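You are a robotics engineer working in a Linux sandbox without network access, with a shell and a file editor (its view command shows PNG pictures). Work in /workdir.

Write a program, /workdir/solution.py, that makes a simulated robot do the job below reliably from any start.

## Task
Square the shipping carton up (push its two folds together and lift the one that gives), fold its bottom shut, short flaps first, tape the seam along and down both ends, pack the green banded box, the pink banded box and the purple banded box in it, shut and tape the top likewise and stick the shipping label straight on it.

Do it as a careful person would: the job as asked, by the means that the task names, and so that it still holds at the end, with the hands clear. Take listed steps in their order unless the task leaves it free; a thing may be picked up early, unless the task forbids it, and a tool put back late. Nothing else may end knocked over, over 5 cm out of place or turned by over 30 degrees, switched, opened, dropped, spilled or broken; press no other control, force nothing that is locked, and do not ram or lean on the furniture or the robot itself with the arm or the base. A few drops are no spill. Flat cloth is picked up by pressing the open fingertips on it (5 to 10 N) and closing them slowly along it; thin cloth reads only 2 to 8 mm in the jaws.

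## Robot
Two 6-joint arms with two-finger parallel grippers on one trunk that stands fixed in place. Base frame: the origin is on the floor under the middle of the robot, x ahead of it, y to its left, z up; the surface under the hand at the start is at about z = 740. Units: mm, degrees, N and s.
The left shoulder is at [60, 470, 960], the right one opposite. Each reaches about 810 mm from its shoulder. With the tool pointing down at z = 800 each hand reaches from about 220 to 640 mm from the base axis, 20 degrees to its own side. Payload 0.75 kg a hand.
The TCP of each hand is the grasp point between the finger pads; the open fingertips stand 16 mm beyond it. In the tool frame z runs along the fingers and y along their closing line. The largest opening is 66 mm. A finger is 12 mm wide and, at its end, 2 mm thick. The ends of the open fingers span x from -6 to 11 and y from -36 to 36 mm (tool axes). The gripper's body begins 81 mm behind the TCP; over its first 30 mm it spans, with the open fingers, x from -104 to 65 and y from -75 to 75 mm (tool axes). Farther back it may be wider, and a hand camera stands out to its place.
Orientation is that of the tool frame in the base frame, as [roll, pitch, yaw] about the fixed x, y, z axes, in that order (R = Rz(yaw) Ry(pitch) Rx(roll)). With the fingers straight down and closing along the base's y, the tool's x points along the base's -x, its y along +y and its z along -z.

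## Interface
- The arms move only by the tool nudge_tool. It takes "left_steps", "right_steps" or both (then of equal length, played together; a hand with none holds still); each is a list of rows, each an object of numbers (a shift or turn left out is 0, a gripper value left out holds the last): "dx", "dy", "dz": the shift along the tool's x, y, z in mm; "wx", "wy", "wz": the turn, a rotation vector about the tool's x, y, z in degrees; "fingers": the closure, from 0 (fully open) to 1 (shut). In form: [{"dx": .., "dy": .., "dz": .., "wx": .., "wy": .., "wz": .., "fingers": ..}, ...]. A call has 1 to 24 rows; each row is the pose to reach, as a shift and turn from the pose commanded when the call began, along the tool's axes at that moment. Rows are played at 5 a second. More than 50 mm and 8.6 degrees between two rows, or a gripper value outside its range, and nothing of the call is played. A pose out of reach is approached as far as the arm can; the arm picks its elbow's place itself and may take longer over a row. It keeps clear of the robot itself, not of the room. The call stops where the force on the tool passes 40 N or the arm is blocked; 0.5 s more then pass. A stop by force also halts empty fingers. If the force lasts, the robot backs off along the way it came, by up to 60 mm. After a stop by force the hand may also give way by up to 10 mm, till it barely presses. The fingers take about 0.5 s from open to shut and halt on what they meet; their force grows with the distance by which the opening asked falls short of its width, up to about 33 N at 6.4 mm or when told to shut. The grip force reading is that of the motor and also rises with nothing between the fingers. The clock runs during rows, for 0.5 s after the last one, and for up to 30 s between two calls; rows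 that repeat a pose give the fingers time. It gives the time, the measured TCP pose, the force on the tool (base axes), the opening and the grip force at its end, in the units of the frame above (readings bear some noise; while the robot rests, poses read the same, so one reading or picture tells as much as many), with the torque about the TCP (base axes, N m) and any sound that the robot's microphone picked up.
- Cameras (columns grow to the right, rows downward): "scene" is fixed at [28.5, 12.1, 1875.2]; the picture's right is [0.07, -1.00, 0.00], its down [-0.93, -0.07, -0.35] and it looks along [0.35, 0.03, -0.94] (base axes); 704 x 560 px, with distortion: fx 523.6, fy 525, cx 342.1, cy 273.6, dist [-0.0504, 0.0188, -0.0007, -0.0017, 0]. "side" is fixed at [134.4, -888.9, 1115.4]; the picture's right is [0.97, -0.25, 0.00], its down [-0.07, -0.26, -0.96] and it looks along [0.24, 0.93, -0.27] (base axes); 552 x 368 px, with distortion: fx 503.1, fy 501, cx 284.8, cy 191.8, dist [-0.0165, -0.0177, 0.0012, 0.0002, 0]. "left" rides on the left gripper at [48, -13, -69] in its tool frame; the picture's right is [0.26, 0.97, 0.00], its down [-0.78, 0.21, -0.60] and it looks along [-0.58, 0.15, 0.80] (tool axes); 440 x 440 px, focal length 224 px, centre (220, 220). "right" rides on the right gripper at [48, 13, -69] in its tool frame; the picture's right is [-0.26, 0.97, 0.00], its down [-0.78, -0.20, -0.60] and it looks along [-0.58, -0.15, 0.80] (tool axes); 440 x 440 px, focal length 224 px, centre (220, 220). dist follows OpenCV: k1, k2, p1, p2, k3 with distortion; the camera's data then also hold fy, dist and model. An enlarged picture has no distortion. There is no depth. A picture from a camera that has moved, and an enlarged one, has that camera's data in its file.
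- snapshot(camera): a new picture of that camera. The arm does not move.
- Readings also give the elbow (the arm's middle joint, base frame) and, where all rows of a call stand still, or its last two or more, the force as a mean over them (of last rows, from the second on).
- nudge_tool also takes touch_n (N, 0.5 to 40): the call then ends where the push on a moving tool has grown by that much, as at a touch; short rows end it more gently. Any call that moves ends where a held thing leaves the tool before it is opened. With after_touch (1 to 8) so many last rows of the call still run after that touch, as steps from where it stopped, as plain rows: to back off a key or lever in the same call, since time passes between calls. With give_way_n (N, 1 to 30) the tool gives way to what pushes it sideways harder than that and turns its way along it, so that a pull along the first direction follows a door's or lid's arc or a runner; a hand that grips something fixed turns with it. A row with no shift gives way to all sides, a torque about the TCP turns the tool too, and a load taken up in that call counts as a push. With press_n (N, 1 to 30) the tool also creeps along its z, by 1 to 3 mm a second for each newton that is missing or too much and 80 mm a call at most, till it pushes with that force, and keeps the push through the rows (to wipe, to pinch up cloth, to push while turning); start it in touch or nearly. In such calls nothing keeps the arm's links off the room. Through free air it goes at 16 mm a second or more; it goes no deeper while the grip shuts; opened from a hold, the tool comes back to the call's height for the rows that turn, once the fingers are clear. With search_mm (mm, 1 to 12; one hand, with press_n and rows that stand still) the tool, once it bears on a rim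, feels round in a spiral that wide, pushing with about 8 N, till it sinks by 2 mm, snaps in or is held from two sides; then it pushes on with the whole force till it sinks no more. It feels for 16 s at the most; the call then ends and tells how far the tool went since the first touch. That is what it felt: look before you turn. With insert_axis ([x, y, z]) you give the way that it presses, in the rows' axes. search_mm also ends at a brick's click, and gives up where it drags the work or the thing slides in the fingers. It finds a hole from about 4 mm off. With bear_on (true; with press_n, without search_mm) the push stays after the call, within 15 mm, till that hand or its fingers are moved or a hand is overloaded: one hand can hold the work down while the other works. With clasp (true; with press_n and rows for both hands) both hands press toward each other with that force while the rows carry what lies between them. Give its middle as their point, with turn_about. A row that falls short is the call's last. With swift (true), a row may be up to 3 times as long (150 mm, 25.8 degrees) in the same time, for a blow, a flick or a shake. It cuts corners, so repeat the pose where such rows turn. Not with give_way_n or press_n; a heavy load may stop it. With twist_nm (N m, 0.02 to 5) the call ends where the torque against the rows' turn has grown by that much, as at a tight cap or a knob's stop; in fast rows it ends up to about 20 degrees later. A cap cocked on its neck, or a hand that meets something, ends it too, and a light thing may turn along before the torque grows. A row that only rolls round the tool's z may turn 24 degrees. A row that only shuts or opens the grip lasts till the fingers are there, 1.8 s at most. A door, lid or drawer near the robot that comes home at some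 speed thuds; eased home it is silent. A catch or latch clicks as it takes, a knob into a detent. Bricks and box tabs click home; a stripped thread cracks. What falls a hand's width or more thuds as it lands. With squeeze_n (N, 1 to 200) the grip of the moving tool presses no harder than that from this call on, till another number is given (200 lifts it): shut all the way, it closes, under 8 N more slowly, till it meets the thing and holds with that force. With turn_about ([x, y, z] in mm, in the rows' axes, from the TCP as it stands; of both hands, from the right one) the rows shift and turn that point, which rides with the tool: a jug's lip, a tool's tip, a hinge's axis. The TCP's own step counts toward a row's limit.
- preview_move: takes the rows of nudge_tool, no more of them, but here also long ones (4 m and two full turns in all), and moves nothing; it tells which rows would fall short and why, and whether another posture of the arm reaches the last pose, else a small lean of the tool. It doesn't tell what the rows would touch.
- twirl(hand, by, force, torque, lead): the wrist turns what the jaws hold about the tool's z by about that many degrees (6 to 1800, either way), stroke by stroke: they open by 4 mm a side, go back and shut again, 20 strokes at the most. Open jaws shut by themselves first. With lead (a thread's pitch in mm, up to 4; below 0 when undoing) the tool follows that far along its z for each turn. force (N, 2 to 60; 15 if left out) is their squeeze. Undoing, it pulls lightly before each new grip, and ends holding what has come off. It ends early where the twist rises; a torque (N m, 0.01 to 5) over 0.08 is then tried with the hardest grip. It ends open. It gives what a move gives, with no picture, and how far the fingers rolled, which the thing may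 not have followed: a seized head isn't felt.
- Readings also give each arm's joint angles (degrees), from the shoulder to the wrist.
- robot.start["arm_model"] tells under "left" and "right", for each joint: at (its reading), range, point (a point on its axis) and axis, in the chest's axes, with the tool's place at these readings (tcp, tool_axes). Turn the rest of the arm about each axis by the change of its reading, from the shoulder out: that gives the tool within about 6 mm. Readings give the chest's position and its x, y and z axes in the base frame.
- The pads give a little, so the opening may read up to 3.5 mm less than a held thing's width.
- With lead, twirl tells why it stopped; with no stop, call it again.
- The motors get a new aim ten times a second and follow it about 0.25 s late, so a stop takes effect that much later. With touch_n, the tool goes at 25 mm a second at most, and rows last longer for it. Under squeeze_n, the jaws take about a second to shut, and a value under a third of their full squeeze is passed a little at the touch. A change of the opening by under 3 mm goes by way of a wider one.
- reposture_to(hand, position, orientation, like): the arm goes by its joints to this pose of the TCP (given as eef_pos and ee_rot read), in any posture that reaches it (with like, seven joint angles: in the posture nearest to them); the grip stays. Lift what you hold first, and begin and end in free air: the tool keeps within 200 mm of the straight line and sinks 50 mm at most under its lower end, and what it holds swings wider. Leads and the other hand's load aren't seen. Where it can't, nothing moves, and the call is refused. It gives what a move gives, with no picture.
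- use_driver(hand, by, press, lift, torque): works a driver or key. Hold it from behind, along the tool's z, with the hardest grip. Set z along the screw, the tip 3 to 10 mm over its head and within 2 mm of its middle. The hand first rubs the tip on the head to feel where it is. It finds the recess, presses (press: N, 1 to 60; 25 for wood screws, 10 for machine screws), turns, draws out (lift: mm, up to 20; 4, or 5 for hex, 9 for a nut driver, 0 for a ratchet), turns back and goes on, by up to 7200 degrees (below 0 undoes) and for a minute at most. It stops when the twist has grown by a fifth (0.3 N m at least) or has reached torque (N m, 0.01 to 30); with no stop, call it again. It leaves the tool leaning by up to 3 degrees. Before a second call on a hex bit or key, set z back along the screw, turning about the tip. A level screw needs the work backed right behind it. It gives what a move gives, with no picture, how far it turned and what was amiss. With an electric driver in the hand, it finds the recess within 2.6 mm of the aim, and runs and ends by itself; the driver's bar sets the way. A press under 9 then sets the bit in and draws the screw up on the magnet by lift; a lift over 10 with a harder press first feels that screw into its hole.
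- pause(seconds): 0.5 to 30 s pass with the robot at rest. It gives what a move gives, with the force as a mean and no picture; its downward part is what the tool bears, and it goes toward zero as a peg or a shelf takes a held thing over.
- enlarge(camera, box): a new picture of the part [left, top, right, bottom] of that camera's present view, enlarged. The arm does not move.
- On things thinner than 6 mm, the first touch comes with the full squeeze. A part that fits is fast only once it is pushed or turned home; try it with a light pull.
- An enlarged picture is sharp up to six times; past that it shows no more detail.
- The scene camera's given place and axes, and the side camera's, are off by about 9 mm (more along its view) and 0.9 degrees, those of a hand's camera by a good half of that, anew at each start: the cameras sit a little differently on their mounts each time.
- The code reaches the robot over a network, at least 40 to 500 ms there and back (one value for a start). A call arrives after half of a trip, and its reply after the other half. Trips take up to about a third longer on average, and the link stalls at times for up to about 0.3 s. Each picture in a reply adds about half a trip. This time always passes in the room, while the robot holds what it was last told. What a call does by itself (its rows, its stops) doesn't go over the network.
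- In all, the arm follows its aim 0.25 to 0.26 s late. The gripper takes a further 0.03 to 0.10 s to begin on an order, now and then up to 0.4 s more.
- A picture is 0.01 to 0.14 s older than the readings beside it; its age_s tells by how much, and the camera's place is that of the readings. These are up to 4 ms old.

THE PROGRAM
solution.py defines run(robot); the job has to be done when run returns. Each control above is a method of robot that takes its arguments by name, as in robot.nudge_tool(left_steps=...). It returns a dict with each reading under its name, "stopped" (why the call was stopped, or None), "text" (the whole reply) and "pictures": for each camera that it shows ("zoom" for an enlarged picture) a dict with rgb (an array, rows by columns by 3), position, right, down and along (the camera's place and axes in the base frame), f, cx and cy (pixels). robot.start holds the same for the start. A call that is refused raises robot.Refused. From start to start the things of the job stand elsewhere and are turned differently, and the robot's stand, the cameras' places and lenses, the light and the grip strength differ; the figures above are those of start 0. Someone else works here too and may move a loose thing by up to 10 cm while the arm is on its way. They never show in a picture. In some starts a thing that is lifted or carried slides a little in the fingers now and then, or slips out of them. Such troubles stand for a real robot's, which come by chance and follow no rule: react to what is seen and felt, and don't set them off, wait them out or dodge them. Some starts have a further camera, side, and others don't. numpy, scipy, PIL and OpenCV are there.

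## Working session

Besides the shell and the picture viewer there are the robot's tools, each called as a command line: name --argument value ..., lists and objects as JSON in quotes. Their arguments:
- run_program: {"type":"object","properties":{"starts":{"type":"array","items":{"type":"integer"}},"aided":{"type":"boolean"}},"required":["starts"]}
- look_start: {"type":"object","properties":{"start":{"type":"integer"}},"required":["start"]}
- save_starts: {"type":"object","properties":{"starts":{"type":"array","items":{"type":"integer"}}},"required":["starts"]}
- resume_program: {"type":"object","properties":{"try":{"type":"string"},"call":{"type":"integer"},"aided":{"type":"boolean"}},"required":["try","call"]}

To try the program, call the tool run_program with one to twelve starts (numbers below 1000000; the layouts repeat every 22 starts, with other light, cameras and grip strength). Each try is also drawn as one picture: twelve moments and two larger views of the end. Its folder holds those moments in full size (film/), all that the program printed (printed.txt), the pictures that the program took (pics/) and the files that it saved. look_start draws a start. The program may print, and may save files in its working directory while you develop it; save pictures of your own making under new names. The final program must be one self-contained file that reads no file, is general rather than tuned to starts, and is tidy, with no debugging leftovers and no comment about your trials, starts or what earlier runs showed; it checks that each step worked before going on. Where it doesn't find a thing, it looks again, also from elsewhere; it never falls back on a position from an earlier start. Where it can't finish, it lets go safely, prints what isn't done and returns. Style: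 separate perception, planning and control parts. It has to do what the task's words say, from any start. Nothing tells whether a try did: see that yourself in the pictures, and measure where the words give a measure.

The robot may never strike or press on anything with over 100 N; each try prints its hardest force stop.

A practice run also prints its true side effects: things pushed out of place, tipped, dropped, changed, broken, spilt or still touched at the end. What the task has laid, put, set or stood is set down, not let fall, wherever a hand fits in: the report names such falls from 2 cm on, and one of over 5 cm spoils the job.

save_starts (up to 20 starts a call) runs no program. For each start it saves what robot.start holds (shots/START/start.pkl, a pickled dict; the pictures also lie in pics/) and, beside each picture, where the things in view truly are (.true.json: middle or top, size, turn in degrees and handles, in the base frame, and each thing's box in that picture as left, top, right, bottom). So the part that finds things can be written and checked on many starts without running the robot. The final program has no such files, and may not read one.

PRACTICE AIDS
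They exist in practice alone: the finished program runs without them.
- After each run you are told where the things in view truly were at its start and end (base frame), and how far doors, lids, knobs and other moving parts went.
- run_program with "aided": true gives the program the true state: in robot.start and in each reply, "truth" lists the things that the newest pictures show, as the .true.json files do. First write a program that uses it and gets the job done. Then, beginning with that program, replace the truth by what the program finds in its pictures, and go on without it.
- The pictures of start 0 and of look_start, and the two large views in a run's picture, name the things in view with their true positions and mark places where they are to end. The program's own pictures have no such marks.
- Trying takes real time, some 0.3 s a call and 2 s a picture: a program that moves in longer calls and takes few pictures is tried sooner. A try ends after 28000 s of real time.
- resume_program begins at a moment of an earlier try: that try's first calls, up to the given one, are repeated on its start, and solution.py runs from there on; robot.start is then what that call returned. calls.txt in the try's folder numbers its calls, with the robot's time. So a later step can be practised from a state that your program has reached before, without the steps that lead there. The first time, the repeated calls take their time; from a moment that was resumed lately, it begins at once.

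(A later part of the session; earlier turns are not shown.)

```bash
cd /workdir && cat src/a_geometry.py src/b_things.py
```

```text
import re
from functools import lru_cache, partial

import cv2
import numpy as np
from scipy.optimize import least_squares
from scipy.spatial.transform import Rotation

# ---------------------------------------------------------------------------
# Geometry and kinematics (mm, degrees, base frame)
# ---------------------------------------------------------------------------
HANDS = ("left", "right")
X, Y, Z = np.eye(3)
TABLE = 740.0
TIP = 16.0                      # the fingertips beyond the TCP
UPPER_ARM = np.array([60.0, 0.0, 300.0])
FOREARM, WRIST = 300.0, 200.0
SHOULDER = {"left": np.array([60.0, 470.0, 960.0]), "right": np.array([60.0, -470.0, 960.0])}
MIRROR = {"left": -1.0, "right": 1.0}
JOINT_LOW = np.array([-175.0, -104.0, 2.0, -175.0, -105.0, -175.0])
JOINT_HIGH = np.array([175.0, 70.0, 178.0, 175.0, 126.0, 175.0])
FLANGE = np.array([[0.0, 0.0, 1.0], [0.0, 1.0, 0.0], [-1.0, 0.0, 0.0]])


class Trouble(Exception):
    """A step of the job could not be done."""


def vec(*values):
    return np.array(values, float)


def unit(v):
    return np.asarray(v, float) / np.linalg.norm(v)


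def sin(deg):
    return np.sin(np.radians(deg))


def cos(deg):
    return np.cos(np.radians(deg))


def heading(v):
    return np.degrees(np.arctan2(v[1], v[0]))


def wrap(deg, period=360.0):
    return (deg + period / 2) % period - period / 2


def apart(a, b):
    """How far two places (x, y, azimuth) differ, as the shift of a point 150 mm from their middle."""
    return np.linalg.norm(a[:2] - b[:2]) + 150 * abs(np.radians(wrap(a[2] - b[2], 180)))


def rot_x(deg):
    c, s = cos(deg), sin(deg)
    return np.array([[1, 0, 0], [0, c, -s], [0, s, c]])


def rot_y(deg):
    c, s = cos(deg), sin(deg)
    return np.array([[c, 0, s], [0, 1, 0], [-s, 0, c]])


def rot_z(deg):
    c, s = cos(deg), sin(deg)
    return np.array([[c, -s, 0], [s, c, 0], [0, 0, 1]])


def from_rotvec(deg):
    return cv2.Rodrigues(np.radians(np.asarray(deg, float)))[0]


def to_rotvec(R):
    return Rotation.from_matrix(R).as_rotvec(degrees=True)


def aim(azimuth, down, roll=0.0):
    """Tool axes with the fingers toward an azimuth and so far below level; at roll 0 they close level."""
    return rot_z(azimuth) @ rot_y(90 + down) @ rot_z(roll)


class Pose:
    """A place and three axes."""

    def __init__(self, p=(0, 0, 0), R=None):
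        self.p = np.array(p, float)
        self.R = np.eye(3) if R is None else np.array(R, float)

    def __matmul__(self, other):
        if isinstance(other, Pose):
            return Pose(self.p + self.R @ other.p, self.R @ other.R)
        return self.p + np.asarray(other, float) @ self.R.T

    def inverse(self):
        return Pose(-self.R.T @ self.p, self.R.T)

    def shifted(self, d):
        return Pose(self.p + np.asarray(d, float), self.R)

    def turned(self, R, about):
        return Pose(np.asarray(about) + R @ (self.p - about), R @ self.R)

    def toward(self, other, t):
        return Pose(self.p + (other.p - self.p) * t, self.R @ from_rotvec(to_rotvec(self.R.T @ other.R) * t))

    def gap(self, other):
        return np.linalg.norm(other.p - self.p), np.linalg.norm(to_rotvec(self.R.T @ other.R))


def tip_at(point, R, across=0.0):
    """The TCP pose that puts the fingertips (or the point `across` mm along the tool's y) on a point."""
    return Pose(np.asarray(point, float) - R @ vec(0, across, TIP), R)


def arm_points(hand, q):
    """The elbow, the wrist's centre and the tool's axes."""
    s = MIRROR[hand]
    upper = rot_z(s * q[0]) @ rot_y(q[1])
    fore = upper @ rot_y(q[2] - 90)
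    elbow = SHOULDER[hand] + upper @ UPPER_ARM
    return elbow, elbow + fore[:, 0] * FOREARM, fore @ rot_x(s * q[3]) @ rot_y(q[4]) @ rot_x(s * q[5]) @ FLANGE


def forward(hand, q):
    _, wrist, R = arm_points(hand, q)
    return Pose(wrist + WRIST * R[:, 2], R)


def flip_wrist(q):
    return q * vec(1, 1, 1, 1, -1, 1) + vec(0, 0, 0, 180, 0, 180)


def inverse(hand, pose, near=None):
    """The joint angles for a TCP pose, in the posture nearest to `near`; None beyond the arm's length."""
    w = pose.p - WRIST * pose.R[:, 2] - SHOULDER[hand]
    flat, reach, upper = np.hypot(w[0], w[1]), np.linalg.norm(w), np.linalg.norm(UPPER_ARM)
    c = (reach ** 2 + upper ** 2 - FOREARM ** 2) / (2 * reach * upper)
    if abs(c) > 1:
        return None
    rise = np.degrees(np.arctan2(w[2], flat) + np.arccos(c))
    slope = heading((flat - upper * cos(rise), w[2] - upper * sin(rise)))
    lean = 90 - rise - heading((UPPER_ARM[2], UPPER_ARM[0]))
    M = (rot_z(heading(w)) @ rot_y(-slope)).T @ pose.R @ FLANGE.T
    s = MIRROR[hand]
    q = vec(s * heading(w), lean, 90 - slope - lean, s * heading((-M[2, 0], M[1, 0])),
            np.degrees(np.arccos(np.clip(M[0, 0], -1, 1))), s * heading((M[0, 2], M[0, 1])))
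    if near is None:
        return q
    options = [near + wrap(c - near) for c in (q, flip_wrist(q))]
    return min(options, key=lambda c: np.abs(c - near).sum())


def jacobian(hand, q, point):
    """How a point that rides with the tool moves (mm) for one radian at each joint."""
    s = MIRROR[hand]
    elbow, wrist, R = arm_points(hand, q)
    level, along = rot_z(s * q[0]) @ Y, (wrist - elbow) / FOREARM
    bend = from_rotvec(along * s * q[3]) @ level
    joints = ((s * Z, SHOULDER[hand]), (level, SHOULDER[hand]), (level, elbow),
              (s * along, wrist), (bend, wrist), (s * R[:, 2], wrist))
    return np.array([np.cross(axis, point - origin) for axis, origin in joints]).T


def joint_margin(q):
    return -180.0 if q is None else min((q - JOINT_LOW).min(), (JOINT_HIGH - q).min())



# ---------------------------------------------------------------------------
# The things of the job, each as a list of convex solids (arrays of corners)
# ---------------------------------------------------------------------------
CARD = 3.5                      # thickness of the carton's board
HALF_LENGTH, HALF_WIDTH = 120.0, 82.5       # inside the walls
SHORT_HINGE, LONG_HINGE, FLAP = 60.7, 64.5, 84.0
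LID = LONG_HINGE + CARD / 2     # from the carton's middle to a shut end's outer face
FLAT_SHEAR = 2.0
OPEN, SHORTS_IN, SPRUNG, SHUT = (0, 0), (90, 0), (90, 53), (90, 90)     # folds of an end's short and long flaps
BOARDS = TABLE + 6.0            # the boards on which goods and tools stand
BOX = vec(146.0, 56.0, 108.0)
BAND = 29.0                     # half the width of a box's band
LABEL = vec(114.0, 76.0)
PINCH = 20 - LABEL[0] / 2       # where along the label, from its middle, the fingertips hold it
FEEDER_TOP = 821.0
ROLLER, NOSE = vec(137, -54, 29), vec(147, -54, 0)      # of the tape gun, as it lies on its board
ROLLER_RADIUS = 13.0
TITLES = {"green": "green banded box", "pink": "pink banded box", "purple": "purple banded box",
          "gun": "tape gun", "label": "label"}


def block(xs, ys, zs):
    return np.array([(x, y, z) for x in xs for y in ys for z in zs], float)


def drum(centre, radius, zs):
    return np.array([(centre[0] + radius * cos(a), centre[1] + radius * sin(a), z)
                     for a in range(0, 360, 12) for z in zs])


def level(x, y, z, azimuth):
    return Pose((x, y, z), rot_z(azimuth))


@lru_cache(maxsize=64)
def carton_solids(shear=90.0, upper=(0, 0), lower=(0, 0)):
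    """Walls and flaps about the carton's middle, x along the long walls and z through the open ends.

    `shear` is the angle between the walls; `upper` and `lower` tell how far the (short, long) flaps are folded in.
    """
    side = vec(-cos(shear), sin(shear), 0) * HALF_WIDTH
    corners = [X * HALF_LENGTH - side, X * HALF_LENGTH + side, side - X * HALF_LENGTH, -side - X * HALF_LENGTH]
    solids = []
    for k in range(4):
        a, b = corners[k], corners[(k + 1) % 4]
        half, hinge = np.linalg.norm(b - a) / 2, (SHORT_HINGE, LONG_HINGE)[k % 2]
        wall = level(*(a + b) / 2, heading(b - a) - 90)
        solids.append(wall @ block((0, CARD), (-half - CARD / 2, half + CARD / 2), (-hinge, hinge)))
        for end, folds in ((1, upper), (-1, lower)):
            flap = wall @ Pose((CARD / 2, 0, end * hinge), rot_y(-end * folds[k % 2]))
            solids.append(flap @ block((-CARD / 2, CARD / 2), (1.5 - half, half - 1.5), (0, end * FLAP)))
    return solids


def placed(pose, solids):
    return [pose @ solid for solid in solids]


class Carton:
    """A state of the carton: the folds of its upper and lower flaps, and how far its top is rolled from the robot.

    Its place on the table is given by four numbers: x, y, azimuth and shear.
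    """

    def __init__(self, upper, lower, roll=0.0):
        self.upper, self.lower, self.roll = upper, lower, roll

    def solids(self, shear):
        return np.array(carton_solids(shear, self.upper, self.lower)) @ rot_x(self.roll).T

    def pose(self, place):
        """The level frame at the carton's middle."""
        return level(place[0], place[1], TABLE - self.solids(place[3])[..., 2].min(), place[2])

    def model(self, place):
        return self.pose(place) @ self.solids(place[3])


SLEEVE = Carton(OPEN, OPEN, 90)         # as it is delivered


GUN_SOLIDS = [np.vstack([block((-152, -30), (-30.5, -10.5), (16, 42)), block((-156, -27), (-26.5, -14.5), (12, 46))]),
              drum((33, 6.5), 54, (6, 54))]
BOX_TOP = [block((-half, half), (-BOX[1] / 2, BOX[1] / 2), (BOX[2],)) for half in (BOX[0] / 2, BAND)]
LABEL_FACE = [block((-LABEL[0] / 2, LABEL[0] / 2), (-LABEL[1] / 2, LABEL[1] / 2), (0,))]


def hand_solids(width):
    """The fingers, the gripper's body and its cameras in the tool frame."""
    fingers = [np.vstack([block((-3, 12), (s * (width / 2 - 1), s * (width / 2 + 4)), (TIP + 1,)),
                          block((-30, 30), (s * (width / 2 - 1), s * (width / 2 + 42)), (-59, -70))]) for s in (1, -1)]
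    return fingers + [block((-35, 35), (-76, 76), (-81, -125)), block((35, 65), (-26, 26), (-60, -100)),
                      block((-104, -35), (-22, 22), (-96, -140))]


class Obstacle:
    """A level block, for keeping clear of it."""

    def __init__(self, pose, xs, ys, top):
        self.pose, self.low, self.high = pose, vec(xs[0], ys[0], -np.inf), vec(xs[1], ys[1], top - pose.p[2])

    def distance(self, points):
        local = (points - self.pose.p) @ self.pose.R
        beyond = np.maximum(self.low - local, local - self.high)
        return (np.linalg.norm(np.maximum(beyond, 0), axis=-1) + np.minimum(beyond.max(axis=-1), 0)).min(axis=-1)


ROBOT_PLATE = Obstacle(Pose(), (-500, 190), (-700, 700), 833)


def obstacles(things):
    """What stands round the carton's working space, from the (x, y, azimuth) of the boxes, the gun and the label."""
    frames = {name: level(x, y, 0, azimuth) for name, (x, y, azimuth) in things.items()}
    gun, label, boxes = frames.pop("gun"), frames.pop("label"), frames.values()
    return ([Obstacle(box, (-73, 73), (-28, 28), BOARDS + BOX[2]) for box in boxes]
            + [Obstacle(box, (-95, 95), (-50, 50), BOARDS) for box in boxes]
            + [Obstacle(gun @ level(33, 6.5, 0, turn), (-54, 54), (-22, 22), 804) for turn in (0, 45, 90, 135)]
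            + [Obstacle(gun, (-156, -27), (-32, -9), 792), Obstacle(label, (-160, 190), (-75, 209), BOARDS),
               ROBOT_PLATE])
```

```bash
cd /workdir && cat src/c_perception.py
```

```text
# ---------------------------------------------------------------------------
# Perception: fitting the outlines of the things to pictures
# ---------------------------------------------------------------------------
def camera_pose(picture):
    axes = np.c_[picture["right"], picture["down"], picture["along"]]
    return Pose(picture["position"], Rotation.from_matrix(axes).as_matrix())


def nudged(pose, change):
    """A pose shifted and turned in its own axes by six small numbers."""
    return pose @ Pose(change[:3], from_rotvec(change[3:6]))


class View:
    """A picture without distortion, the pose of its camera, and which of its pixels show the robot."""

    def __init__(self, picture, camera):
        self.camera, self.focal, self.centre = camera, picture["f"], vec(picture["cx"], picture["cy"]) - 0.5
        self.logs = np.log(cv2.GaussianBlur(picture["rgb"].astype(np.float32), (0, 0), 0.8) + 10)
        self.hidden = np.zeros(self.logs.shape[:2], np.uint8)

    def depth(self, points):
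        return np.maximum((points - self.camera.p) @ self.camera.R[:, 2], 10.0)

    def project(self, points):
        across = (points - self.camera.p) @ self.camera.R[:, :2]
        return self.centre + self.focal * across / self.depth(points)[..., None]

    def cover(self, solids):
        """The pixels that these solids take up."""
        mask = np.zeros_like(self.hidden)
        for solid in solids:
            hull = cv2.convexHull(np.clip(self.project(solid) * 8, -1e5, 1e5).round().astype(np.int32))
            cv2.fillConvexPoly(mask, hull, 1, shift=3)
        return mask

    def hide(self, solids, margin):
        self.hidden |= cv2.dilate(self.cover(solids), np.ones((2 * margin + 1,) * 2, np.uint8))

    def tint(self, mix):
        """The picture as a mix of the logarithms of red, green and blue, or as all three; NaN where hidden."""
        return np.where(self.hidden[..., None], np.float32(np.nan), self.logs) @ np.float32(mix)


def contrast(inner, outer, colours):
    """The step down from a thing to its background in one tint, or the size of the step in all colours."""
    return np.linalg.norm(inner - outer, axis=-1) if colours else inner - outer


def sample(image, pixels):
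    """The values at these pixels (an array with two or three axes), NaN outside the image."""
    places = np.clip(pixels, -1e4, 1e4).astype(np.float32).reshape(len(pixels), -1, 2)
    values = cv2.remap(image, places, None, cv2.INTER_LINEAR, borderValue=(np.nan,) * 4)
    return values.reshape(pixels.shape[:-1] + image.shape[2:])


BLEED = 0.5                     # pixels by which a bright thing seems larger than it is
WARM, BLUE = (1, -0.5, -0.5), (0, 0, 1)      # tints in which a thing stands out from what is round it
ANY_COLOUR = np.eye(3)


class Outline:
    """Points along the silhouette of some solids in a view, and the edges that the picture shows near them."""

    def __init__(self, view, solids, spacing=6.0):
        self.view = view
        corners, ends, shares, start = np.vstack(solids), [], [], 0
        pixels = view.project(corners)
        for solid in solids:
            hull = start + cv2.convexHull(np.float32(pixels[start:start + len(solid)]), returnPoints=False)[:, 0]
            start += len(solid)
            for a, b in zip(hull, np.roll(hull, -1)):
                count = int(np.linalg.norm(corners[a] - corners[b]) / spacing + 0.3)
                ends += [(a, b)] * count
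                shares += list((np.arange(count) + 0.5) / max(count, 1))
        self.ends, self.shares = np.array(ends), np.array(shares)[:, None]
        along = pixels[self.ends[:, 1]] - pixels[self.ends[:, 0]]
        self.normals = along[:, ::-1] * (1, -1) / (np.linalg.norm(along, axis=1, keepdims=True) + 1e-9)
        beside = view.project(self.points(corners))[:, None] + self.normals[:, None] * vec(2, 4)[:, None]
        if np.linalg.matrix_rank(corners - corners[0], 0.1) > 2:        # a flat pattern shows its inner edges too
            self.keep(~(sample(np.float32(view.cover(solids)), beside) > 0.1).any(axis=1))
        self.total = len(self.ends)
        self.found = None

    def keep(self, chosen):
        self.ends, self.shares, self.normals = self.ends[chosen], self.shares[chosen], self.normals[chosen]

    def points(self, corners):
        return corners[self.ends[:, 0]] * (1 - self.shares) + corners[self.ends[:, 1]] * self.shares

    def seek(self, corners, image, reach):
        """Look `reach` mm to both sides of each point for the step down from the thing to its background."""
        points = self.points(corners)
        pixels, scale = self.view.project(points), self.view.focal / self.view.depth(points)
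        offsets = np.linspace(-1, 1, 61) * np.maximum(reach * scale, 2.0)[:, None]
        half = np.maximum(1.3, offsets[:, 1:2] - offsets[:, :1])
        inner, outer = (sample(image, pixels[:, None] + self.normals[:, None] * (offsets + s)[..., None])
                        for s in (-half, half))
        steps = contrast(inner, outer, image.ndim == 3)
        visible = np.isfinite(steps[:, 30])
        steps = np.nan_to_num(steps) * (1 - 0.25 * (reach > 5) * abs(np.linspace(-1, 1, 61)))
        best, rows = steps.argmax(axis=1), np.arange(len(points))
        self.visible = visible.sum()
        good = (visible | (reach > 5)) & (steps[rows, best] > 0.1) & (best > 0) & (best < 60)
        self.found = (pixels + self.normals * (offsets[rows, best][:, None] - BLEED * (image.ndim == 2)))[good]
        self.scale = scale[good]
        self.keep(good)
        return self

    def misfit(self, corners):
        """How far (mm) the points lie outside the edges that were found."""
        return ((self.view.project(self.points(corners)) - self.found) * self.normals).sum(axis=1) / self.scale


def robust_fit(misfit, guess, prior, spread, tolerance):
    """The numbers near `prior` that make most of the misfits smaller than the tolerance."""
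    def cost(x):
        errors = misfit(x)
        return np.r_[errors / np.sqrt(1 + (errors / tolerance) ** 2) / 3.0, (x - prior) / spread]
    return least_squares(cost, guess, max_nfev=8).x


class Sighting:
    """A fitted thing: its numbers, the share of its outline that was in sight and the share of that which fits."""

    def __init__(self, numbers, in_sight, fitting):
        self.numbers, self.in_sight, self.fitting = numbers, in_sight, fitting

    def sure(self, in_sight=0.45, fitting=0.55):
        return self.in_sight >= in_sight and self.fitting >= fitting


def refine(view, model, guess, spread, tint=WARM, reaches=(14, 7, 4, 3)):
    """Fit model(numbers) -> solids to the view, from a guess that is about as close as the first reach."""
    image, numbers = view.tint(tint), np.array(guess, float)
    for reach in reaches:
        solids = model(numbers)
        outline = Outline(view, solids).seek(np.vstack(solids), image, reach)
        if len(outline.ends) < 8:
            return Sighting(numbers, 0.0, 0.0)
        numbers = robust_fit(lambda x: outline.misfit(np.vstack(model(x))), numbers, guess, spread, reach / 3)
    close = np.abs(outline.misfit(np.vstack(model(numbers)))) < 2.0
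    return Sighting(numbers, outline.visible / outline.total, close.sum() / outline.visible)


def search(view, model, guess, shift, turn, tint=WARM, step=7.0, turn_step=4.0):
    """The best of the model's places (its numbers begin with x, y and azimuth) on a grid round a guess."""
    image = cv2.GaussianBlur(view.tint(tint), (0, 0), 1.0)
    offsets = np.arange(-(shift // step), shift // step + 1) * step
    grid = block(offsets, offsets, (0,))
    best = (-np.inf, None)
    for angle in np.arange(-(turn // turn_step), turn // turn_step + 1) * turn_step:
        numbers = np.array(guess, float)
        numbers[2] += angle
        solids = model(numbers)
        outline = Outline(view, solids, 12.0)
        points = outline.points(np.vstack(solids))
        pixels = view.project(points + grid[:, None])
        across = outline.normals * (0.8 * step * view.focal / view.depth(points))[:, None]
        steps = contrast(sample(image, pixels - across), sample(image, pixels + across), image.ndim == 3)
        scores = np.nan_to_num(np.tanh(steps / 0.4), nan=0.2).mean(axis=1)
        if scores.max() > best[0]:
            numbers[:2] += grid[scores.argmax(), :2]
            best = (scores.max(), numbers)
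    return best[1]


def locate(view, model, guess, spread, shift, turn, tint=WARM):
    """Find a thing that lies within `shift` mm and `turn` degrees of a guess."""
    return refine(view, model, search(view, model, guess, shift, turn, tint), spread, tint)


def flat_carton(numbers):
    return SLEEVE.model((*numbers, FLAT_SHEAR))


def locate_flat(view, guess, shift, turn):
    """Find the flat carton with a camera that is not calibrated yet: a fourth number tells how much nearer it seems."""
    toward = unit(view.camera.p - vec(*guess[:2], TABLE))
    return locate(view, lambda x: flat_carton(x[:3]) + toward * x[3], (*guess[:3], 0), (30, 30, 5, 20), shift, turn)


def confirm_carton(view, carton, place):
    """Fit the carton, of which much may be hidden, near a place that was measured just before."""
    return locate(view, carton.model, place, (20, 20, 8, 0.3), 21, 4)


def locate_carton(view, carton, guess, shift, turn):
    """Find the carton; while none of its flaps is folded its shear may be far from the guess too."""
    shears = [guess[3]]
    if carton.upper == carton.lower == OPEN and guess[3] > 20:
        shears += [guess[3] + change for change in (-9, -18, 9, 18)]
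    if carton is SLEEVE and shift > 50:
        shears += [FLAT_SHEAR, 20, 35, 50, 65]
    best = None
    for shear in shears:
        seen = locate(view, carton.model, (*guess[:3], shear), (20, 20, 8, 8), shift, turn)
        if best is None or seen.fitting > best.fitting:
            best = seen
        if best.fitting > 0.93:
            break
    return best


def standing_on(height, solids):
    """The model of a rigid thing that stands level; its numbers are x, y and azimuth."""
    return lambda numbers: placed(level(numbers[0], numbers[1], height, numbers[2]), solids)


gun_model, box_model = standing_on(BOARDS, GUN_SOLIDS), standing_on(BOARDS, BOX_TOP)
label_model = standing_on(FEEDER_TOP, LABEL_FACE)


def slid(grip, numbers):
    """A grip (the TCP in a thing's frame) after the thing has slid along x and z and turned between the pads."""
    return Pose(grip.p + numbers[:3], rot_x(numbers[4]) @ rot_y(numbers[3]) @ grip.R)


def locate_held_box(view, tool, grip):
    """Measure how the box sits in the fingers; the numbers are those of `slid`."""
    def model(numbers):
        return placed(tool @ slid(grip, numbers).inverse(), BOX_TOP)
    guesses = ((0, 0, 0, 0, 0), (0, 0, 6, 6, 0), (0, 0, 6, -6, 0), (0, 0, 10, 14, 0))
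    fits = [refine(view, model, guess, (4, 2, 8, 10, 4), ANY_COLOUR, (6, 4, 2, 1.5)) for guess in guesses]
    return max(fits, key=lambda seen: round(seen.fitting * 12))


def locate_packed_box(view, frame):
    """Find the band of a box that should stand at this frame."""
    guess = vec(*frame.p[:2], heading(frame.R[:, 0]))
    return locate(view, standing_on(frame.p[2], BOX_TOP), guess, (10, 10, 3), 21, 4, ANY_COLOUR)


def tape_tones(view, track, stations):
    """By how much the hue on a track (the x axis of a frame) differs from the card's beside it, at each station."""
    logs, patch = view.tint(ANY_COLOUR), block(range(-4, 5, 2), (-2, 0, 2), (0,))

    def hues(y):
        seen = sample(logs, view.project(track @ (block(stations, (y,), (0,))[:, None] + patch))).mean(axis=1)
        return seen - seen.mean(axis=1, keepdims=True)
    steps = [np.linalg.norm(hues(side * 14) - hues(side * 34), axis=1) for side in (1, -1)]
    return np.fmax(*steps)


def bare_on_lid(view, pose):
    """Whether a stretch of the seam is seen to lack tape."""
    log('>> lid tones', (tape_tones(view, pose.shifted(Z * LID), range(-110, 111, 20)) * 1000).round())
    return (tape_tones(view, pose.shifted(Z * LID), range(-110, 111, 20)) < 0.027).any()


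def bare_on_end(view, pose, side):
    """Whether the tape is seen not to run unbroken down this end."""
    log('>> end tones', (tape_tones(view, pose @ Pose(X * side * (HALF_LENGTH + CARD), rot_y(-90)), (18, 36, 55)) * 1000).round())
    return (tape_tones(view, pose @ Pose(X * side * (HALF_LENGTH + CARD), rot_y(-90)), (18, 36, 55)) < 0.07).any()


def locate_held_label(view, frame):
    """Measure how the label hangs from the fingers, against the frame in which it should lie between them.

    The numbers tell how far it is off along and across, how far it is turned, and how far its free end droops.
    """
    def model(numbers):
        label = frame @ Pose(X * PINCH) @ level(*numbers[:2], 0, numbers[2]) @ Pose(X * -PINCH)
        bend, sides = -LABEL[0] / 6, (-LABEL[1] / 2, LABEL[1] / 2)
        return [label @ block((-LABEL[0] / 2, bend), sides, (0,)),
                label @ Pose(X * bend, rot_y(numbers[3])) @ block((0, LABEL[0] / 2 - bend), sides, (0,))]
    return locate(view, model, (0, 0, 0, 15), (10, 10, 10, 4), 0, 24, BLUE)


# How a band's logarithms of red, green and blue differ from those of the brown beside it
BAND_TONES = {"green": vec(-0.78, -0.18, -0.15), "pink": vec(0.1, -0.05, 0.37), "purple": vec(-0.56, -0.59, 0.09)}


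def unlikeness(logs, view, colour, place, grid=np.zeros((1, 3))):
    """How unlike the top of the box with this band the picture is at a place, for each shift of a grid."""
    spots = block((-67, -35, -23, 0, 23, 35, 67), (-22, 22), (0,))
    seen = sample(logs, view.project(level(*place[:2], BOARDS + BOX[2], place[2]) @ spots + grid[:, None]))
    costs = []
    for vividness in (1.0, 1.6):                                        # cameras differ in it
        plain = seen - np.outer(np.abs(spots[:, 0]) < BAND, BAND_TONES[colour] * vividness)
        brown = np.nansum(plain, axis=1) / np.maximum(np.isfinite(plain).sum(axis=1), 1)
        errors = plain - brown[:, None]
        errors -= 0.7 * errors.mean(axis=2, keepdims=True)              # shadows count for little
        costs.append(np.nan_to_num(np.linalg.norm(errors, axis=2) / vividness, nan=0.15).mean(axis=1)
                     + np.maximum(0.4 - brown @ WARM, 0))
    return np.minimum(*costs)


def spot_box(view, colour, near, shift):
    """Search a wide stretch of a view for the box with this band."""
    offsets = np.arange(-shift, shift + 1, 5.0)
    grid, logs, angles = block(offsets, offsets, (0,)), view.tint(ANY_COLOUR), range(0, 180, 6)
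    costs = np.array([unlikeness(logs, view, colour, (*near[:2], angle), grid) for angle in angles])
    turn, spot = np.unravel_index(costs.argmin(), costs.shape)
    guess = vec(*near[:2] + grid[spot, :2], angles[turn])
    log('>>     unlike %s %.2f' % (colour, costs.min()))
    if costs.min() > 0.22 or min(BAND_TONES, key=lambda other: unlikeness(logs, view, other, guess)[0]) != colour:
        return Sighting(guess, 0.0, 0.0)
    return refine(view, box_model, guess, (10, 10, 5), ANY_COLOUR, (6, 4, 3))


def locate_box(view, colour, guess, shift, turn):
    """Measure a box from close by. Shadows and the band's edges can pass for its ends, so its colours decide."""
    first, logs = locate(view, box_model, guess, (10, 10, 3), shift / 2, turn / 3, ANY_COLOUR).numbers, view.tint(ANY_COLOUR)
    fits = [refine(view, box_model, first + rot_z(first[2]) @ X * along, (10, 10, 3), ANY_COLOUR, (7, 4, 3))
            for along in range(-44, 45, 11)]
    return max(fits, key=lambda seen: seen.fitting - 3 * unlikeness(logs, view, colour, seen.numbers)[0])


def locate_thing(view, name, guess, shift, turn):
    """Find the gun, the label or the box with a band of this colour within `shift` mm and `turn` degrees of a guess."""
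    if name in BAND_TONES:
        return locate_box(view, name, guess, shift, turn) if shift < BOX[1] else spot_box(view, name, guess, shift)
    model, tint = (gun_model, WARM) if name == "gun" else (label_model, BLUE)
    return locate(view, model, guess, (20, 20, 5), shift, turn, tint)


class HandShot:
    """A hand camera's view, with the joint readings and the camera's stated mount."""

    def __init__(self, hand, view, angles, mount):
        self.hand, self.view, self.angles, self.mount = hand, view, angles, mount


def calibrate(scene, shots, carton):
    """How the arms and cameras differ from their stated build, from views of the flat carton, whose place is fitted too.

    Gives the carton's numbers, the scene camera's error, each hand's (base, joint offsets, mount error)
    and the share of the outlines that fits.
    """
    stated = scene.camera
    first = {"left": 9, "right": 27}
    prior = np.r_[carton, np.zeros(42)]
    arm_spread = [4.0] * 3 + [0.25] * 3 + [0.5] * 3 + [2.0] * 3 + [4.0] * 3 + [0.4] * 3
    spread = np.r_[30, 30, 3, 6, 6, 10, [0.6] * 3, arm_spread * 2]
    views = [scene] + [shot.view for shot in shots]
    images = [view.tint(WARM) for view in views]

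    def errors(x):
        return {h: (nudged(Pose(SHOULDER[h]), x[k:k + 6]) @ Pose(-SHOULDER[h]), x[k + 6:k + 12], x[k + 12:k + 18])
                for h, k in first.items()}

    def arrange(x):
        scene.camera, arms = nudged(stated, x[3:9]), errors(x)
        for shot in shots:
            base, offset, mount = arms[shot.hand]
            shot.view.camera = nudged(base @ forward(shot.hand, shot.angles + offset) @ shot.mount, mount)
        return flat_carton(x[:3])

    def misfit(x):
        corners = np.vstack(arrange(x))
        return np.concatenate([outline.misfit(corners) for outline in outlines])

    numbers = prior
    for reach in (50, 35, 20, 10, 5, 4):
        solids = arrange(numbers)
        outlines = [Outline(view, solids).seek(np.vstack(solids), image, reach) for view, image in zip(views, images)]
        numbers = robust_fit(misfit, numbers, prior, spread, reach / 2.5)
    fitting = (np.abs(misfit(numbers)) < 2.5).sum() / sum(outline.visible for outline in outlines)
    return numbers[:3], numbers[3:9], errors(numbers), fitting
```

```bash
cd /workdir && cat src/d_planning.py
```

```text
# ---------------------------------------------------------------------------
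# Planning: where the hands go
# ---------------------------------------------------------------------------
class Stop:
    """A waypoint: a pose, a finger closure, and a push (N) that the point `at` (tool frame) is to exert there."""

    def __init__(self, pose, fingers=None, push=(0, 0, 0), at=(0, 0, TIP)):
        self.pose, self.fingers, self.push, self.at = pose, fingers, np.array(push, float), np.array(at, float)

    def toward(self, other, t):
        return Stop(self.pose.toward(other.pose, t), other.fingers, self.push + (other.push - self.push) * t, other.at)

    def shifted(self, d):
        return Stop(self.pose.shifted(d), self.fingers, self.push, self.at)


SIDE = {"left": 1.0, "right": -1.0}
REST = {h: tip_at((320, s * 320, 1080), aim(-s * 50, 70)) for h, s in SIDE.items()}       # beside the carton
TUCKED = {h: tip_at((150, s * 190, 1010), aim(-s * 72, 85)) for h, s in SIDE.items()}     # out of the scene camera's way
# Where each thing is looked for first: the middle of a stretch of table, and how far the stretch reaches
STRETCHES = {"green": (vec(490, 440, 0), 220), "pink": (vec(490, 440, 0), 220), "purple": (vec(490, 440, 0), 220),
             "gun": (vec(440, -270, 8), 175), "label": (vec(440, -410, 0), 175)}
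# The tool's azimuth, pitch and roll, and the camera's distance, for the views that calibrate each arm
CALIBRATION_VIEWS = {
    "left": ((-100, 30, -150, 340), (-80, 30, 180, 340), (-160, 105, -150, 270), (0, 60, -60, 340),
             (20, 30, 180, 340), (-20, 30, 180, 340), (100, 105, -90, 270), (-120, 75, -30, 270)),
    "right": ((120, 60, 60, 340), (80, 60, -90, 340), (0, 45, 150, 270), (20, 30, 180, 340),
              (0, 30, 180, 340), (-160, 105, 180, 270), (100, 45, 180, 270), (80, 30, 180, 340))}


def looking_at(point, R, mount, distance):
    """The TCP pose with these axes whose camera has the point a little above its picture's middle."""
    return Pose(point - R @ (mount @ (unit((0, -0.25, 1)) * distance)), R)


def closure(width):
    return 1 - width / 66.0


def eased(hand, pose):
    """A pose, leant toward the shoulder about the fingertips as far as it takes to leave the elbow bent."""
    axis = unit(np.cross(pose.p - SHOULDER[hand], Z))
    for lean in range(0, 40, 2):
        leant = pose.turned(from_rotvec(axis * lean), pose @ (Z * TIP))
        if np.linalg.norm(leant @ (Z * -WRIST) - SHOULDER[hand]) < 575:
            break
    return leant


def touch(frame, point, normal, R, force=0.0, width=0.0):
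    """The shut fingertips, or one of the open ones, pressing on a point of a face (all given in a frame)."""
    contact = vec(4.5, width / 2 + 1 if width else 0, TIP)
    clear = np.abs(R.T @ normal) @ vec(6.5, 1 if width else 2, 0)
    return Stop(frame @ Pose(point + normal * clear - R @ contact, R), closure(width), -frame.R @ normal * force, contact)


def flap_spot(out, angle, reach, side, gap=0.0):
    """A point of an upper flap's outer face and its normal; `out` points from the carton's middle to the flap's wall."""
    half, hinge = (HALF_LENGTH, SHORT_HINGE) if out[0] else (HALF_WIDTH, LONG_HINGE)
    normal = out * cos(angle) + Z * sin(angle)
    along = Z * cos(angle) - out * sin(angle)
    return out * (half + CARD / 2) + Z * hinge + along * reach + normal * (CARD / 2 + gap) + np.cross(Z, out) * side, normal


# -- Squaring
FLAT_HEIGHTS = {"left": 10.4, "right": 13.4}            # of the flat carton's upper face, above the table
TABLE_FRICTION = 0.4


def on_flat(place, force=0.0, lift=0.0):
    """Both fingertips on the flat carton at an (x, y, azimuth)."""
    frame = level(place[0], place[1], TABLE, place[2])
    return tuple(touch(frame, vec(s * 125, 0, FLAT_HEIGHTS[h] + lift), Z, rot_z(-place[2]) @ aim(-s * 90, 75), force)
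                 for h, s in SIDE.items())


FLAT_RIM = np.vstack([block(np.linspace(-204, 204, 25), (-149, 149), (TABLE,)),
                      block((-204, 204), np.linspace(-149, 149, 19), (TABLE,))])


def flat_room(places, round_it):
    """How far the flat carton stays from the things round it, at each of these (x, y, azimuth)."""
    rims = np.array([level(x, y, 0, azimuth) @ FLAT_RIM for x, y, azimuth in places])
    return np.min([thing.distance(rims) for thing in round_it], axis=0)


def dragging(start, end, round_it, force):
    """Pairs of waypoints that slide the flat carton past the things round it, against the table's friction."""
    def route(via):
        return np.vstack([np.linspace(start[:3], via, 5), np.linspace(via, end, 5)[1:]])

    def merit(places):
        length = np.linalg.norm(np.diff(places, axis=0) * (1, 1, 2.5), axis=1).sum()
        return np.minimum(flat_room(places, round_it), 8).sum() - 0.05 * length
    vias = (start[:3] + end) / 2 + block(range(-40, 41, 20), range(-40, 41, 20), (-12, -6, 0, 6, 12))
    pairs = [on_flat(place, force) for place in max(map(route, vias), key=merit)]
    for before, after in zip(pairs, pairs[1:]):
        for a, b in zip(before, after):
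            way = b.pose.p - a.pose.p
            b.push += TABLE_FRICTION * force * way / (np.linalg.norm(way) + 1)
    return pairs[1:]


class Squaring:
    """The fingertips at the two folds of a flat carton, `aside` toward the robot from their middles.

    Lengths run from the middle of the wall that stays down.
    """

    LEFT_FOLD, RIGHT_FOLD = 126.0, -287.0
    END = vec(378, -10, 90)             # where the carton is slid to while it opens
    PARTED, SQUARE = 25.0, 80.0         # shears from which the carton counts as open, and as square
    HEIGHTS = {"left": TABLE + 3.5, "right": TABLE + 8.3}

    def __init__(self, place, aside):
        self.frame = level(place[0], place[1], 0, place[2]) @ Pose(X * HALF_WIDTH * cos(place[3]))
        self.end = level(*self.END[:2], 0, self.END[2]) if place[3] < self.PARTED else self.frame
        self.aside = aside

    def finger(self, hand, along, height, pitch, push=(0, 0), slid=0.0):
        frame = self.frame.toward(self.end, slid)
        pose = frame @ tip_at((along, self.aside, height), aim(90 + 90 * SIDE[hand], pitch))
        return Stop(pose, 1, frame.R @ vec(push[0], 0, push[1]))

    def at_folds(self, heights, out=0.0, force=0.0, rise=0.0):
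        """Pushing the folds together, the right one raised by `rise`."""
        span = np.sqrt((self.LEFT_FOLD - self.RIGHT_FOLD) ** 2 - (rise + 7 * (rise > 0)) ** 2)
        pitch = np.interp(rise, (0, 20, 45, 70), (75, 72, 66, 64))
        return (self.finger("left", self.LEFT_FOLD + out, heights["left"], 90, (-force, 0)),
                self.finger("right", self.LEFT_FOLD - span - out, heights["right"] + rise, pitch, (force, 0)))

    def beside_folds(self, force):
        """Pressing on the table just outside the folds."""
        return (self.finger("left", self.LEFT_FOLD + 8, TABLE + 1.2, 90, (0, -force)),
                self.finger("right", self.RIGHT_FOLD - 8, TABLE + 3.3, 75, (0, -force)))

    def opened(self, angle, force, out=0.0):
        """The walls at this angle to each other; past square the carton rolls over its right lower edge."""
        slid = np.interp(angle, (35, 62), (0, 1))
        reach = np.interp(angle, (60, 85), (165, 153))
        left_pitch, right_pitch = np.interp(angle, (40, 75), (88, 46)), np.interp(angle, (30, 88), (64, 60))
        roll = max(0, angle - 92)
        wall = angle - roll
        edge = vec(-HALF_LENGTH, TABLE + 4)
        above = 11 * cos(left_pitch) + np.interp(angle, (40, 62), (-2, 1.5))
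        left = edge + 2 * HALF_LENGTH * vec(cos(roll), sin(roll)) + (4 + out, above + out)
        off = 4 * vec(sin(wall), cos(wall)) if reach < 160 else vec(3, 0)
        right = edge + reach * vec(-cos(wall), sin(wall)) - off - (out, 0)
        push = unit(right - left) * force
        return self.finger("left", *left, left_pitch, push, slid), self.finger("right", *right, right_pitch, -push, slid)


def skin(solids):
    """Corners of the solids and points between them."""
    return np.vstack([(solid[:, None] + solid[None]).reshape(-1, 3) / 2 for solid in solids])


def squaring_place(round_it):
    """The flat carton's place and the hands' `aside` that leave most room, near the middle between the arms."""
    hand = np.unique(skin(hand_solids(0)).round(), axis=0)
    tall = [thing for thing in round_it if thing.high[2] > BOARDS]
    places = block(range(358, 419, 10), range(0, 71, 5), range(78, 103, 3))
    frames = [level(x, y, 0, azimuth) for x, y, azimuth in places]
    offside = 0.03 * np.hypot(places[:, 0] - 378, places[:, 1] - 30) + 0.1 * abs(places[:, 2] - 90)
    levers = np.array([max((frame.inverse() @ shoulder)[1] for shoulder in SHOULDER.values()) for frame in frames])
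    beside_carton = flat_room(places, round_it) + 2

    def room(points, things):
        points = np.array([frame @ points for frame in frames])
        return np.min([thing.distance(points) for thing in things], axis=0)

    def merit(aside):
        plan = Squaring((0, 0, 0, FLAT_SHEAR), aside)
        left, right = (stop.pose @ hand for stop in plan.at_folds(plan.HEIGHTS, out=9))
        fingertip = right[right[:, 2] < BOARDS + 6] - Z * 50
        tightest = np.min([room(left, tall) + 6, room(right, tall) + 4, room(fingertip, round_it) + 8, beside_carton], axis=0)
        # The waists are the softest joints, so the line of the push has to pass near both shoulders
        return np.minimum(tightest, 16) - offside - 0.2 * np.maximum(levers - aside - 345, 0) - 0.02 * abs(aside - 20)
    asides = (0, 20, 40)
    merits = np.array([merit(aside) for aside in asides])
    which, where = np.unravel_index(merits.argmax(), merits.shape)
    return places[where], asides[which]


# -- Moving the carton between the hands
FOLDING_PLACE, PACKING_PLACE, TAPING_PLACE = vec(368, 20, 90), vec(360, 95, 90), vec(355, -28, 147)
TURNING_PLACE, TURNED_PLACE = vec(375, 25, 90), vec(365, 10, 90)
END_WALL = HALF_LENGTH + CARD + 1


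def carrying(pose, force=0.0, out=0.0, lift=0.0):
    """The shut fingertips on the short walls of the standing carton, so high that the hands pass over open flaps."""
    turn = (heading(pose.R[:, 0]), (90, 148))
    axes = {"left": aim(np.interp(*turn, (-90, -52)), 58), "right": aim(np.interp(*turn, (90, 113)), 53)}
    return tuple(Stop(eased(h, tip_at(pose @ vec(s * (END_WALL + out), 0, 42 + lift), axes[h])), 1, -s * force * pose.R[:, 0])
                 for h, s in SIDE.items())


def round_flaps(carton, place, width, lift=0.0):
    """Each hand round the top of a short flap of the standing sleeve, which shears at a touch if it is not held so."""
    pose = carton.pose(place)
    walls = [pose @ level(s * HALF_LENGTH, 0, SHORT_HINGE + FLAP + lift, 90 - place[3]) for s in SIDE.values()]
    return tuple(Stop(wall @ Pose((s * CARD / 2, 15, -12), aim(-90, 72)), closure(width)) for wall, s in zip(walls, SIDE.values()))


class Turn:
    """A way to turn the carton about its length, with spread fingers on a spot of each short wall.

    The stages tell the angle turned, the height of the carton's middle and the hands' pitch about their fingertips.
    """

    def __init__(self, roll, spot, fingers, stages):
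        self.roll, self.spot, self.fingers, self.stages = roll, spot, fingers, stages

    def hands(self, pose, stage, force=0.0, out=0.0, lift=0.0):
        """`pose` is the level frame at the carton's middle."""
        angle, _, pitch = self.stages[stage]
        frame = pose.shifted(Z * lift) @ Pose(R=rot_x(angle))
        return tuple(Stop(frame @ tip_at((s * (END_WALL + out), *self.spot), rot_x(self.roll) @ aim(90 + 90 * s, pitch)),
                          self.fingers, -s * force * pose.R[:, 0]) for s in SIDE.values())

    def path(self, start, end, force):
        poses = [start.toward(end, (angle / self.stages[-1][0]) ** 2) for angle, _, _ in self.stages]
        return [self.hands(pose, k, force, lift=self.stages[k][1] - pose.p[2]) for k, pose in enumerate(poses)]


# The open sleeve shears at a touch, so the fingers that stand it up are spread across it as well as along it
STAND_UP = Turn(45, (20, 25), 0.1, ((0, 840, 45), (15, 876, 40), (30, 904, 25), (60, 928, -8), (90, 903, -30)))
TURN_OVER = Turn(180, (0, -12), 0.45, ((0, 914, -43), (-10, 935, -40), (-45, 935, -25), (-90, 935, 0), (-135, 935, 25),
                                       (-150, 935, 31), (-170, 870, 38), (-180, 826, 43)))


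# -- Folding
def on_short_flaps(pose, angle, force=0.0, gap=0.0, reach=None):
    """Both hands from the robot's side on the short flaps; they follow them well into the empty carton."""
    reach = reach or np.interp(angle, (30, 60, 135), (60, 50, 32))
    R, spread = aim(-90, np.interp(angle, (30, 100), (65, 80))), np.interp(angle, (95, 135), (8, 0))
    return tuple(touch(pose, *flap_spot(s * X, angle, reach, -s * 8, gap), rot_y(s * spread) @ R, force)
                 for s in SIDE.values())


def on_far_flap(pose, angle, force=0.0, gap=0.0):
    return touch(pose, *flap_spot(-Y, angle, 64, 42, gap), aim(165, 35), force)


def on_near_flap(pose, angle, force=0.0, gap=0.0):
    """On the empty carton it is right opposite the other hand, as the carton would spin between them otherwise."""
    side, R = (35, aim(-50, 62)) if pose.p[2] < TABLE + FLAP else (-42, aim(-35, 45))
    return touch(pose, *flap_spot(Y, angle, 64, side, gap), R, force)


def on_long_flaps(pose, angle, force=0.0, gap=0.0):
    return on_far_flap(pose, angle, force, gap), on_near_flap(pose, angle, force, gap)


def on_left_flap(pose, angle, force=0.0, gap=0.0, roll=0.0, width=66.0, side_force=0.0):
    """One finger of the open left hand on the short flap; rolled, the other finger draws the near long flap in."""
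    reach = np.interp(angle, (30, 90), (46, 36))
    stop = touch(pose, *flap_spot(X, angle, reach, 42, gap), aim(180, 30, -roll), force, width)
    return Stop(stop.pose, stop.fingers, stop.push - pose.R @ Y * side_force, stop.at)


def on_right_flap(pose, angle, force=0.0, gap=0.0):
    return touch(pose, *flap_spot(-X, angle, 46, 25, gap), aim(0, 30), force)


# -- Taping
GUN_GRIP = Pose((-45, -20.5, 26), aim(0, 58, 180))      # the TCP in the gun's frame
GUN_WEIGHT, GUN_CENTRE = 2.6, vec(20, -12, 29)
ON_END, ON_TOP = HALF_LENGTH + CARD + ROLLER_RADIUS, LID + ROLLER_RADIUS     # where the roller's axle runs


def gun_frame(place):
    return level(place[0], place[1], BOARDS, place[2])


def raising_gun(gun, grip, clear=0.0):
    """TCP poses that stand the lying gun up on its nose, and one in the air from which it reaches the carton."""
    gun = gun.turned(rot_z(min(0, 10 - heading(gun.R[:, 0]))), gun.p)       # keeps the wrist from going straight
    gun = gun.shifted(X * max(0, 392 - gun.p[0]))                           # and the hand off the robot's plate
    nose, azimuth = gun @ NOSE, heading(gun.R[:, 0])

    def held(pitch, yaw, at):
        R = rot_z(yaw) @ rot_y(pitch)
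        return Pose(at - R @ NOSE, R) @ grip
    pivot = [held(60 * t, azimuth - (azimuth + 15) * t * t, nose + X * (470 - nose[0]) * t + Z * clear * min(1, 3 * t))
             for t in np.linspace(0, 1, 7)]
    return pivot, held(70, -60, vec(460, nose[1] + 10, BOARDS + 64))


def rolling(pose, grip, x, z, lean, y=0.0):
    """The gun over the carton's seam with its roller at (x, z), the handle leaning back by `lean`."""
    forward_axis = -(sin(lean) * X + cos(lean) * Z)
    R = np.c_[forward_axis, np.cross(Y, forward_axis), Y]
    return Stop(pose @ Pose(vec(x, y, z) - R @ ROLLER, R) @ grip, at=grip.inverse() @ ROLLER)


class Face:
    """The tape's track on the first end wall (side -1), the lid (0) or the last end wall (1).

    The gun stands as square to it as the table and the robot's plate allow, lest it pry the fingers open.
    """

    def __init__(self, pose, grip, side):
        self.pose, self.grip, self.side = pose, grip, side
        self.normal = pose.R @ (X * side if side else Z)
        self.forces = (5.5, 6.3, 7.0) if side else (10.0, 12.0, 14.0)       # the tape takes from about 4 N on

    def roller(self, along, out=0.0, force=0.0, under_way=False):
        """The roller at a height on a wall or at a length on the lid, `out` from where the face should be."""
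        push = -self.normal * force + self.pose.R @ X * force * 0.08 * (under_way and not self.side)     # against its drag
        if self.side:
            lean = -62.0 if self.side < 0 else np.interp(self.pose.p[2] + along, (815, 865), (68, 81))
            stop = rolling(self.pose, self.grip, self.side * ON_END, along, lean)
        else:
            stop = rolling(self.pose, self.grip, along, ON_TOP, np.interp(along, (-55, 112), (-3, 18)))
        return Stop(stop.pose.shifted(self.normal * out), None, push, stop.at)


def viewing_ends(pose):
    """Each hand's camera facing an end of the carton."""
    return {"left": pose @ tip_at((175, 0, 75), aim(180, 60)), "right": pose @ tip_at((-165, 20, 75), aim(-20, 60))}


def astride_seam(pose, height, force=0.0):
    """The open left hand with one finger on each long flap."""
    return Stop(pose @ tip_at((30, 0, LID + 2 + height), aim(180, 55)), 0, -Z * force)


def beside_seam(pose, height, force=0.0):
    return Stop(pose @ tip_at((30, -58, LID + 3 + height), aim(115, 40)), 1, -Z * force)


# -- Packing
BOX_WEIGHT = 2.0
BOX_GRIP = Pose((14, 0, 100), aim(0, 74))       # the TCP in a box's frame
OVER_THE_TABLE = vec(380, 340, 1080)            # the TCP between the boxes and the carton, with a box above the flaps
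SLOTS = {"green": -1, "pink": 1, "purple": 0}   # along the carton: the two outer boxes go in first


def box_frame(place):
    """A box's frame, with x the way along it that points away from the left shoulder."""
    outward = heading(place[:2] - SHOULDER["left"][:2])
    return level(place[0], place[1], BOARDS, outward + wrap(place[2] - outward, 180))


def box_grasp(box):
    """The TCP on a standing box; the hand leans a little where the arm would be stretched or near the wall."""
    def strain(pose):
        reach = np.linalg.norm(pose @ (Z * -WRIST) - SHOULDER["left"])
        return max(reach - 585, 0) + max((pose @ np.vstack(hand_solids(66)))[:, 1].max() - 618, 0)
    poses = [box @ Pose(BOX_GRIP.p, rot_x(lean) @ BOX_GRIP.R) for lean in sorted(range(-8, 9), key=abs)]
    return min(poses, key=strain)


def over_box(place, height):
    return eased("left", box_grasp(box_frame(place)).shifted(Z * height))


def slot_frame(slot, tilt=0.0):
    return level((84 if tilt else 70) * slot, 0, 2 * CARD - LID, -90)


def in_slot(pose, grip, slot, height, dip=0.0, back=0.0, tilt=15.0):
    """A box above its slot. It dips its far corner to pass the flaps, and tilts its foot toward the carton's end."""
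    box = Pose((back, 0, height)).turned(rot_y(-dip), vec(back - BOX[0] / 2, 0, height))
    box = box.turned(rot_x(slot * tilt), vec(0, -BOX[1] / 2 * slot, height))
    return pose @ slot_frame(slot, tilt) @ box @ grip


# -- Labelling
LABEL_PLACE = Pose((0, 42, LID))                # on the near long flap, its long side along the seam


def label_frame(place):
    return level(place[0], place[1], FEEDER_TOP, place[2])


def pinching(frame, x, z, pitch, width, slide=(0, 0, 0)):
    """The fingers, one above the other, at a point over a label's middle line; askew, to spare the wrist's range.

    `slide` tells how far the label is off along and across in them, and how far it is turned.
    """
    R = aim(0, 0, 90) @ rot_y(-20)
    pinch = Pose((x, 0, z), rot_y(pitch)) @ level(*slide[:2], 0, slide[2]).inverse()
    return Stop(frame @ pinch @ Pose(-R @ vec(4.5, 0, TIP), R), closure(width))


def dabbing(frame, x, height, force=0.0):
    """The half-open left hand on the label."""
    return Stop(touch(frame, vec(x, 0, height), Z, aim(165, 60)).pose, 0.45, -Z * force)
```

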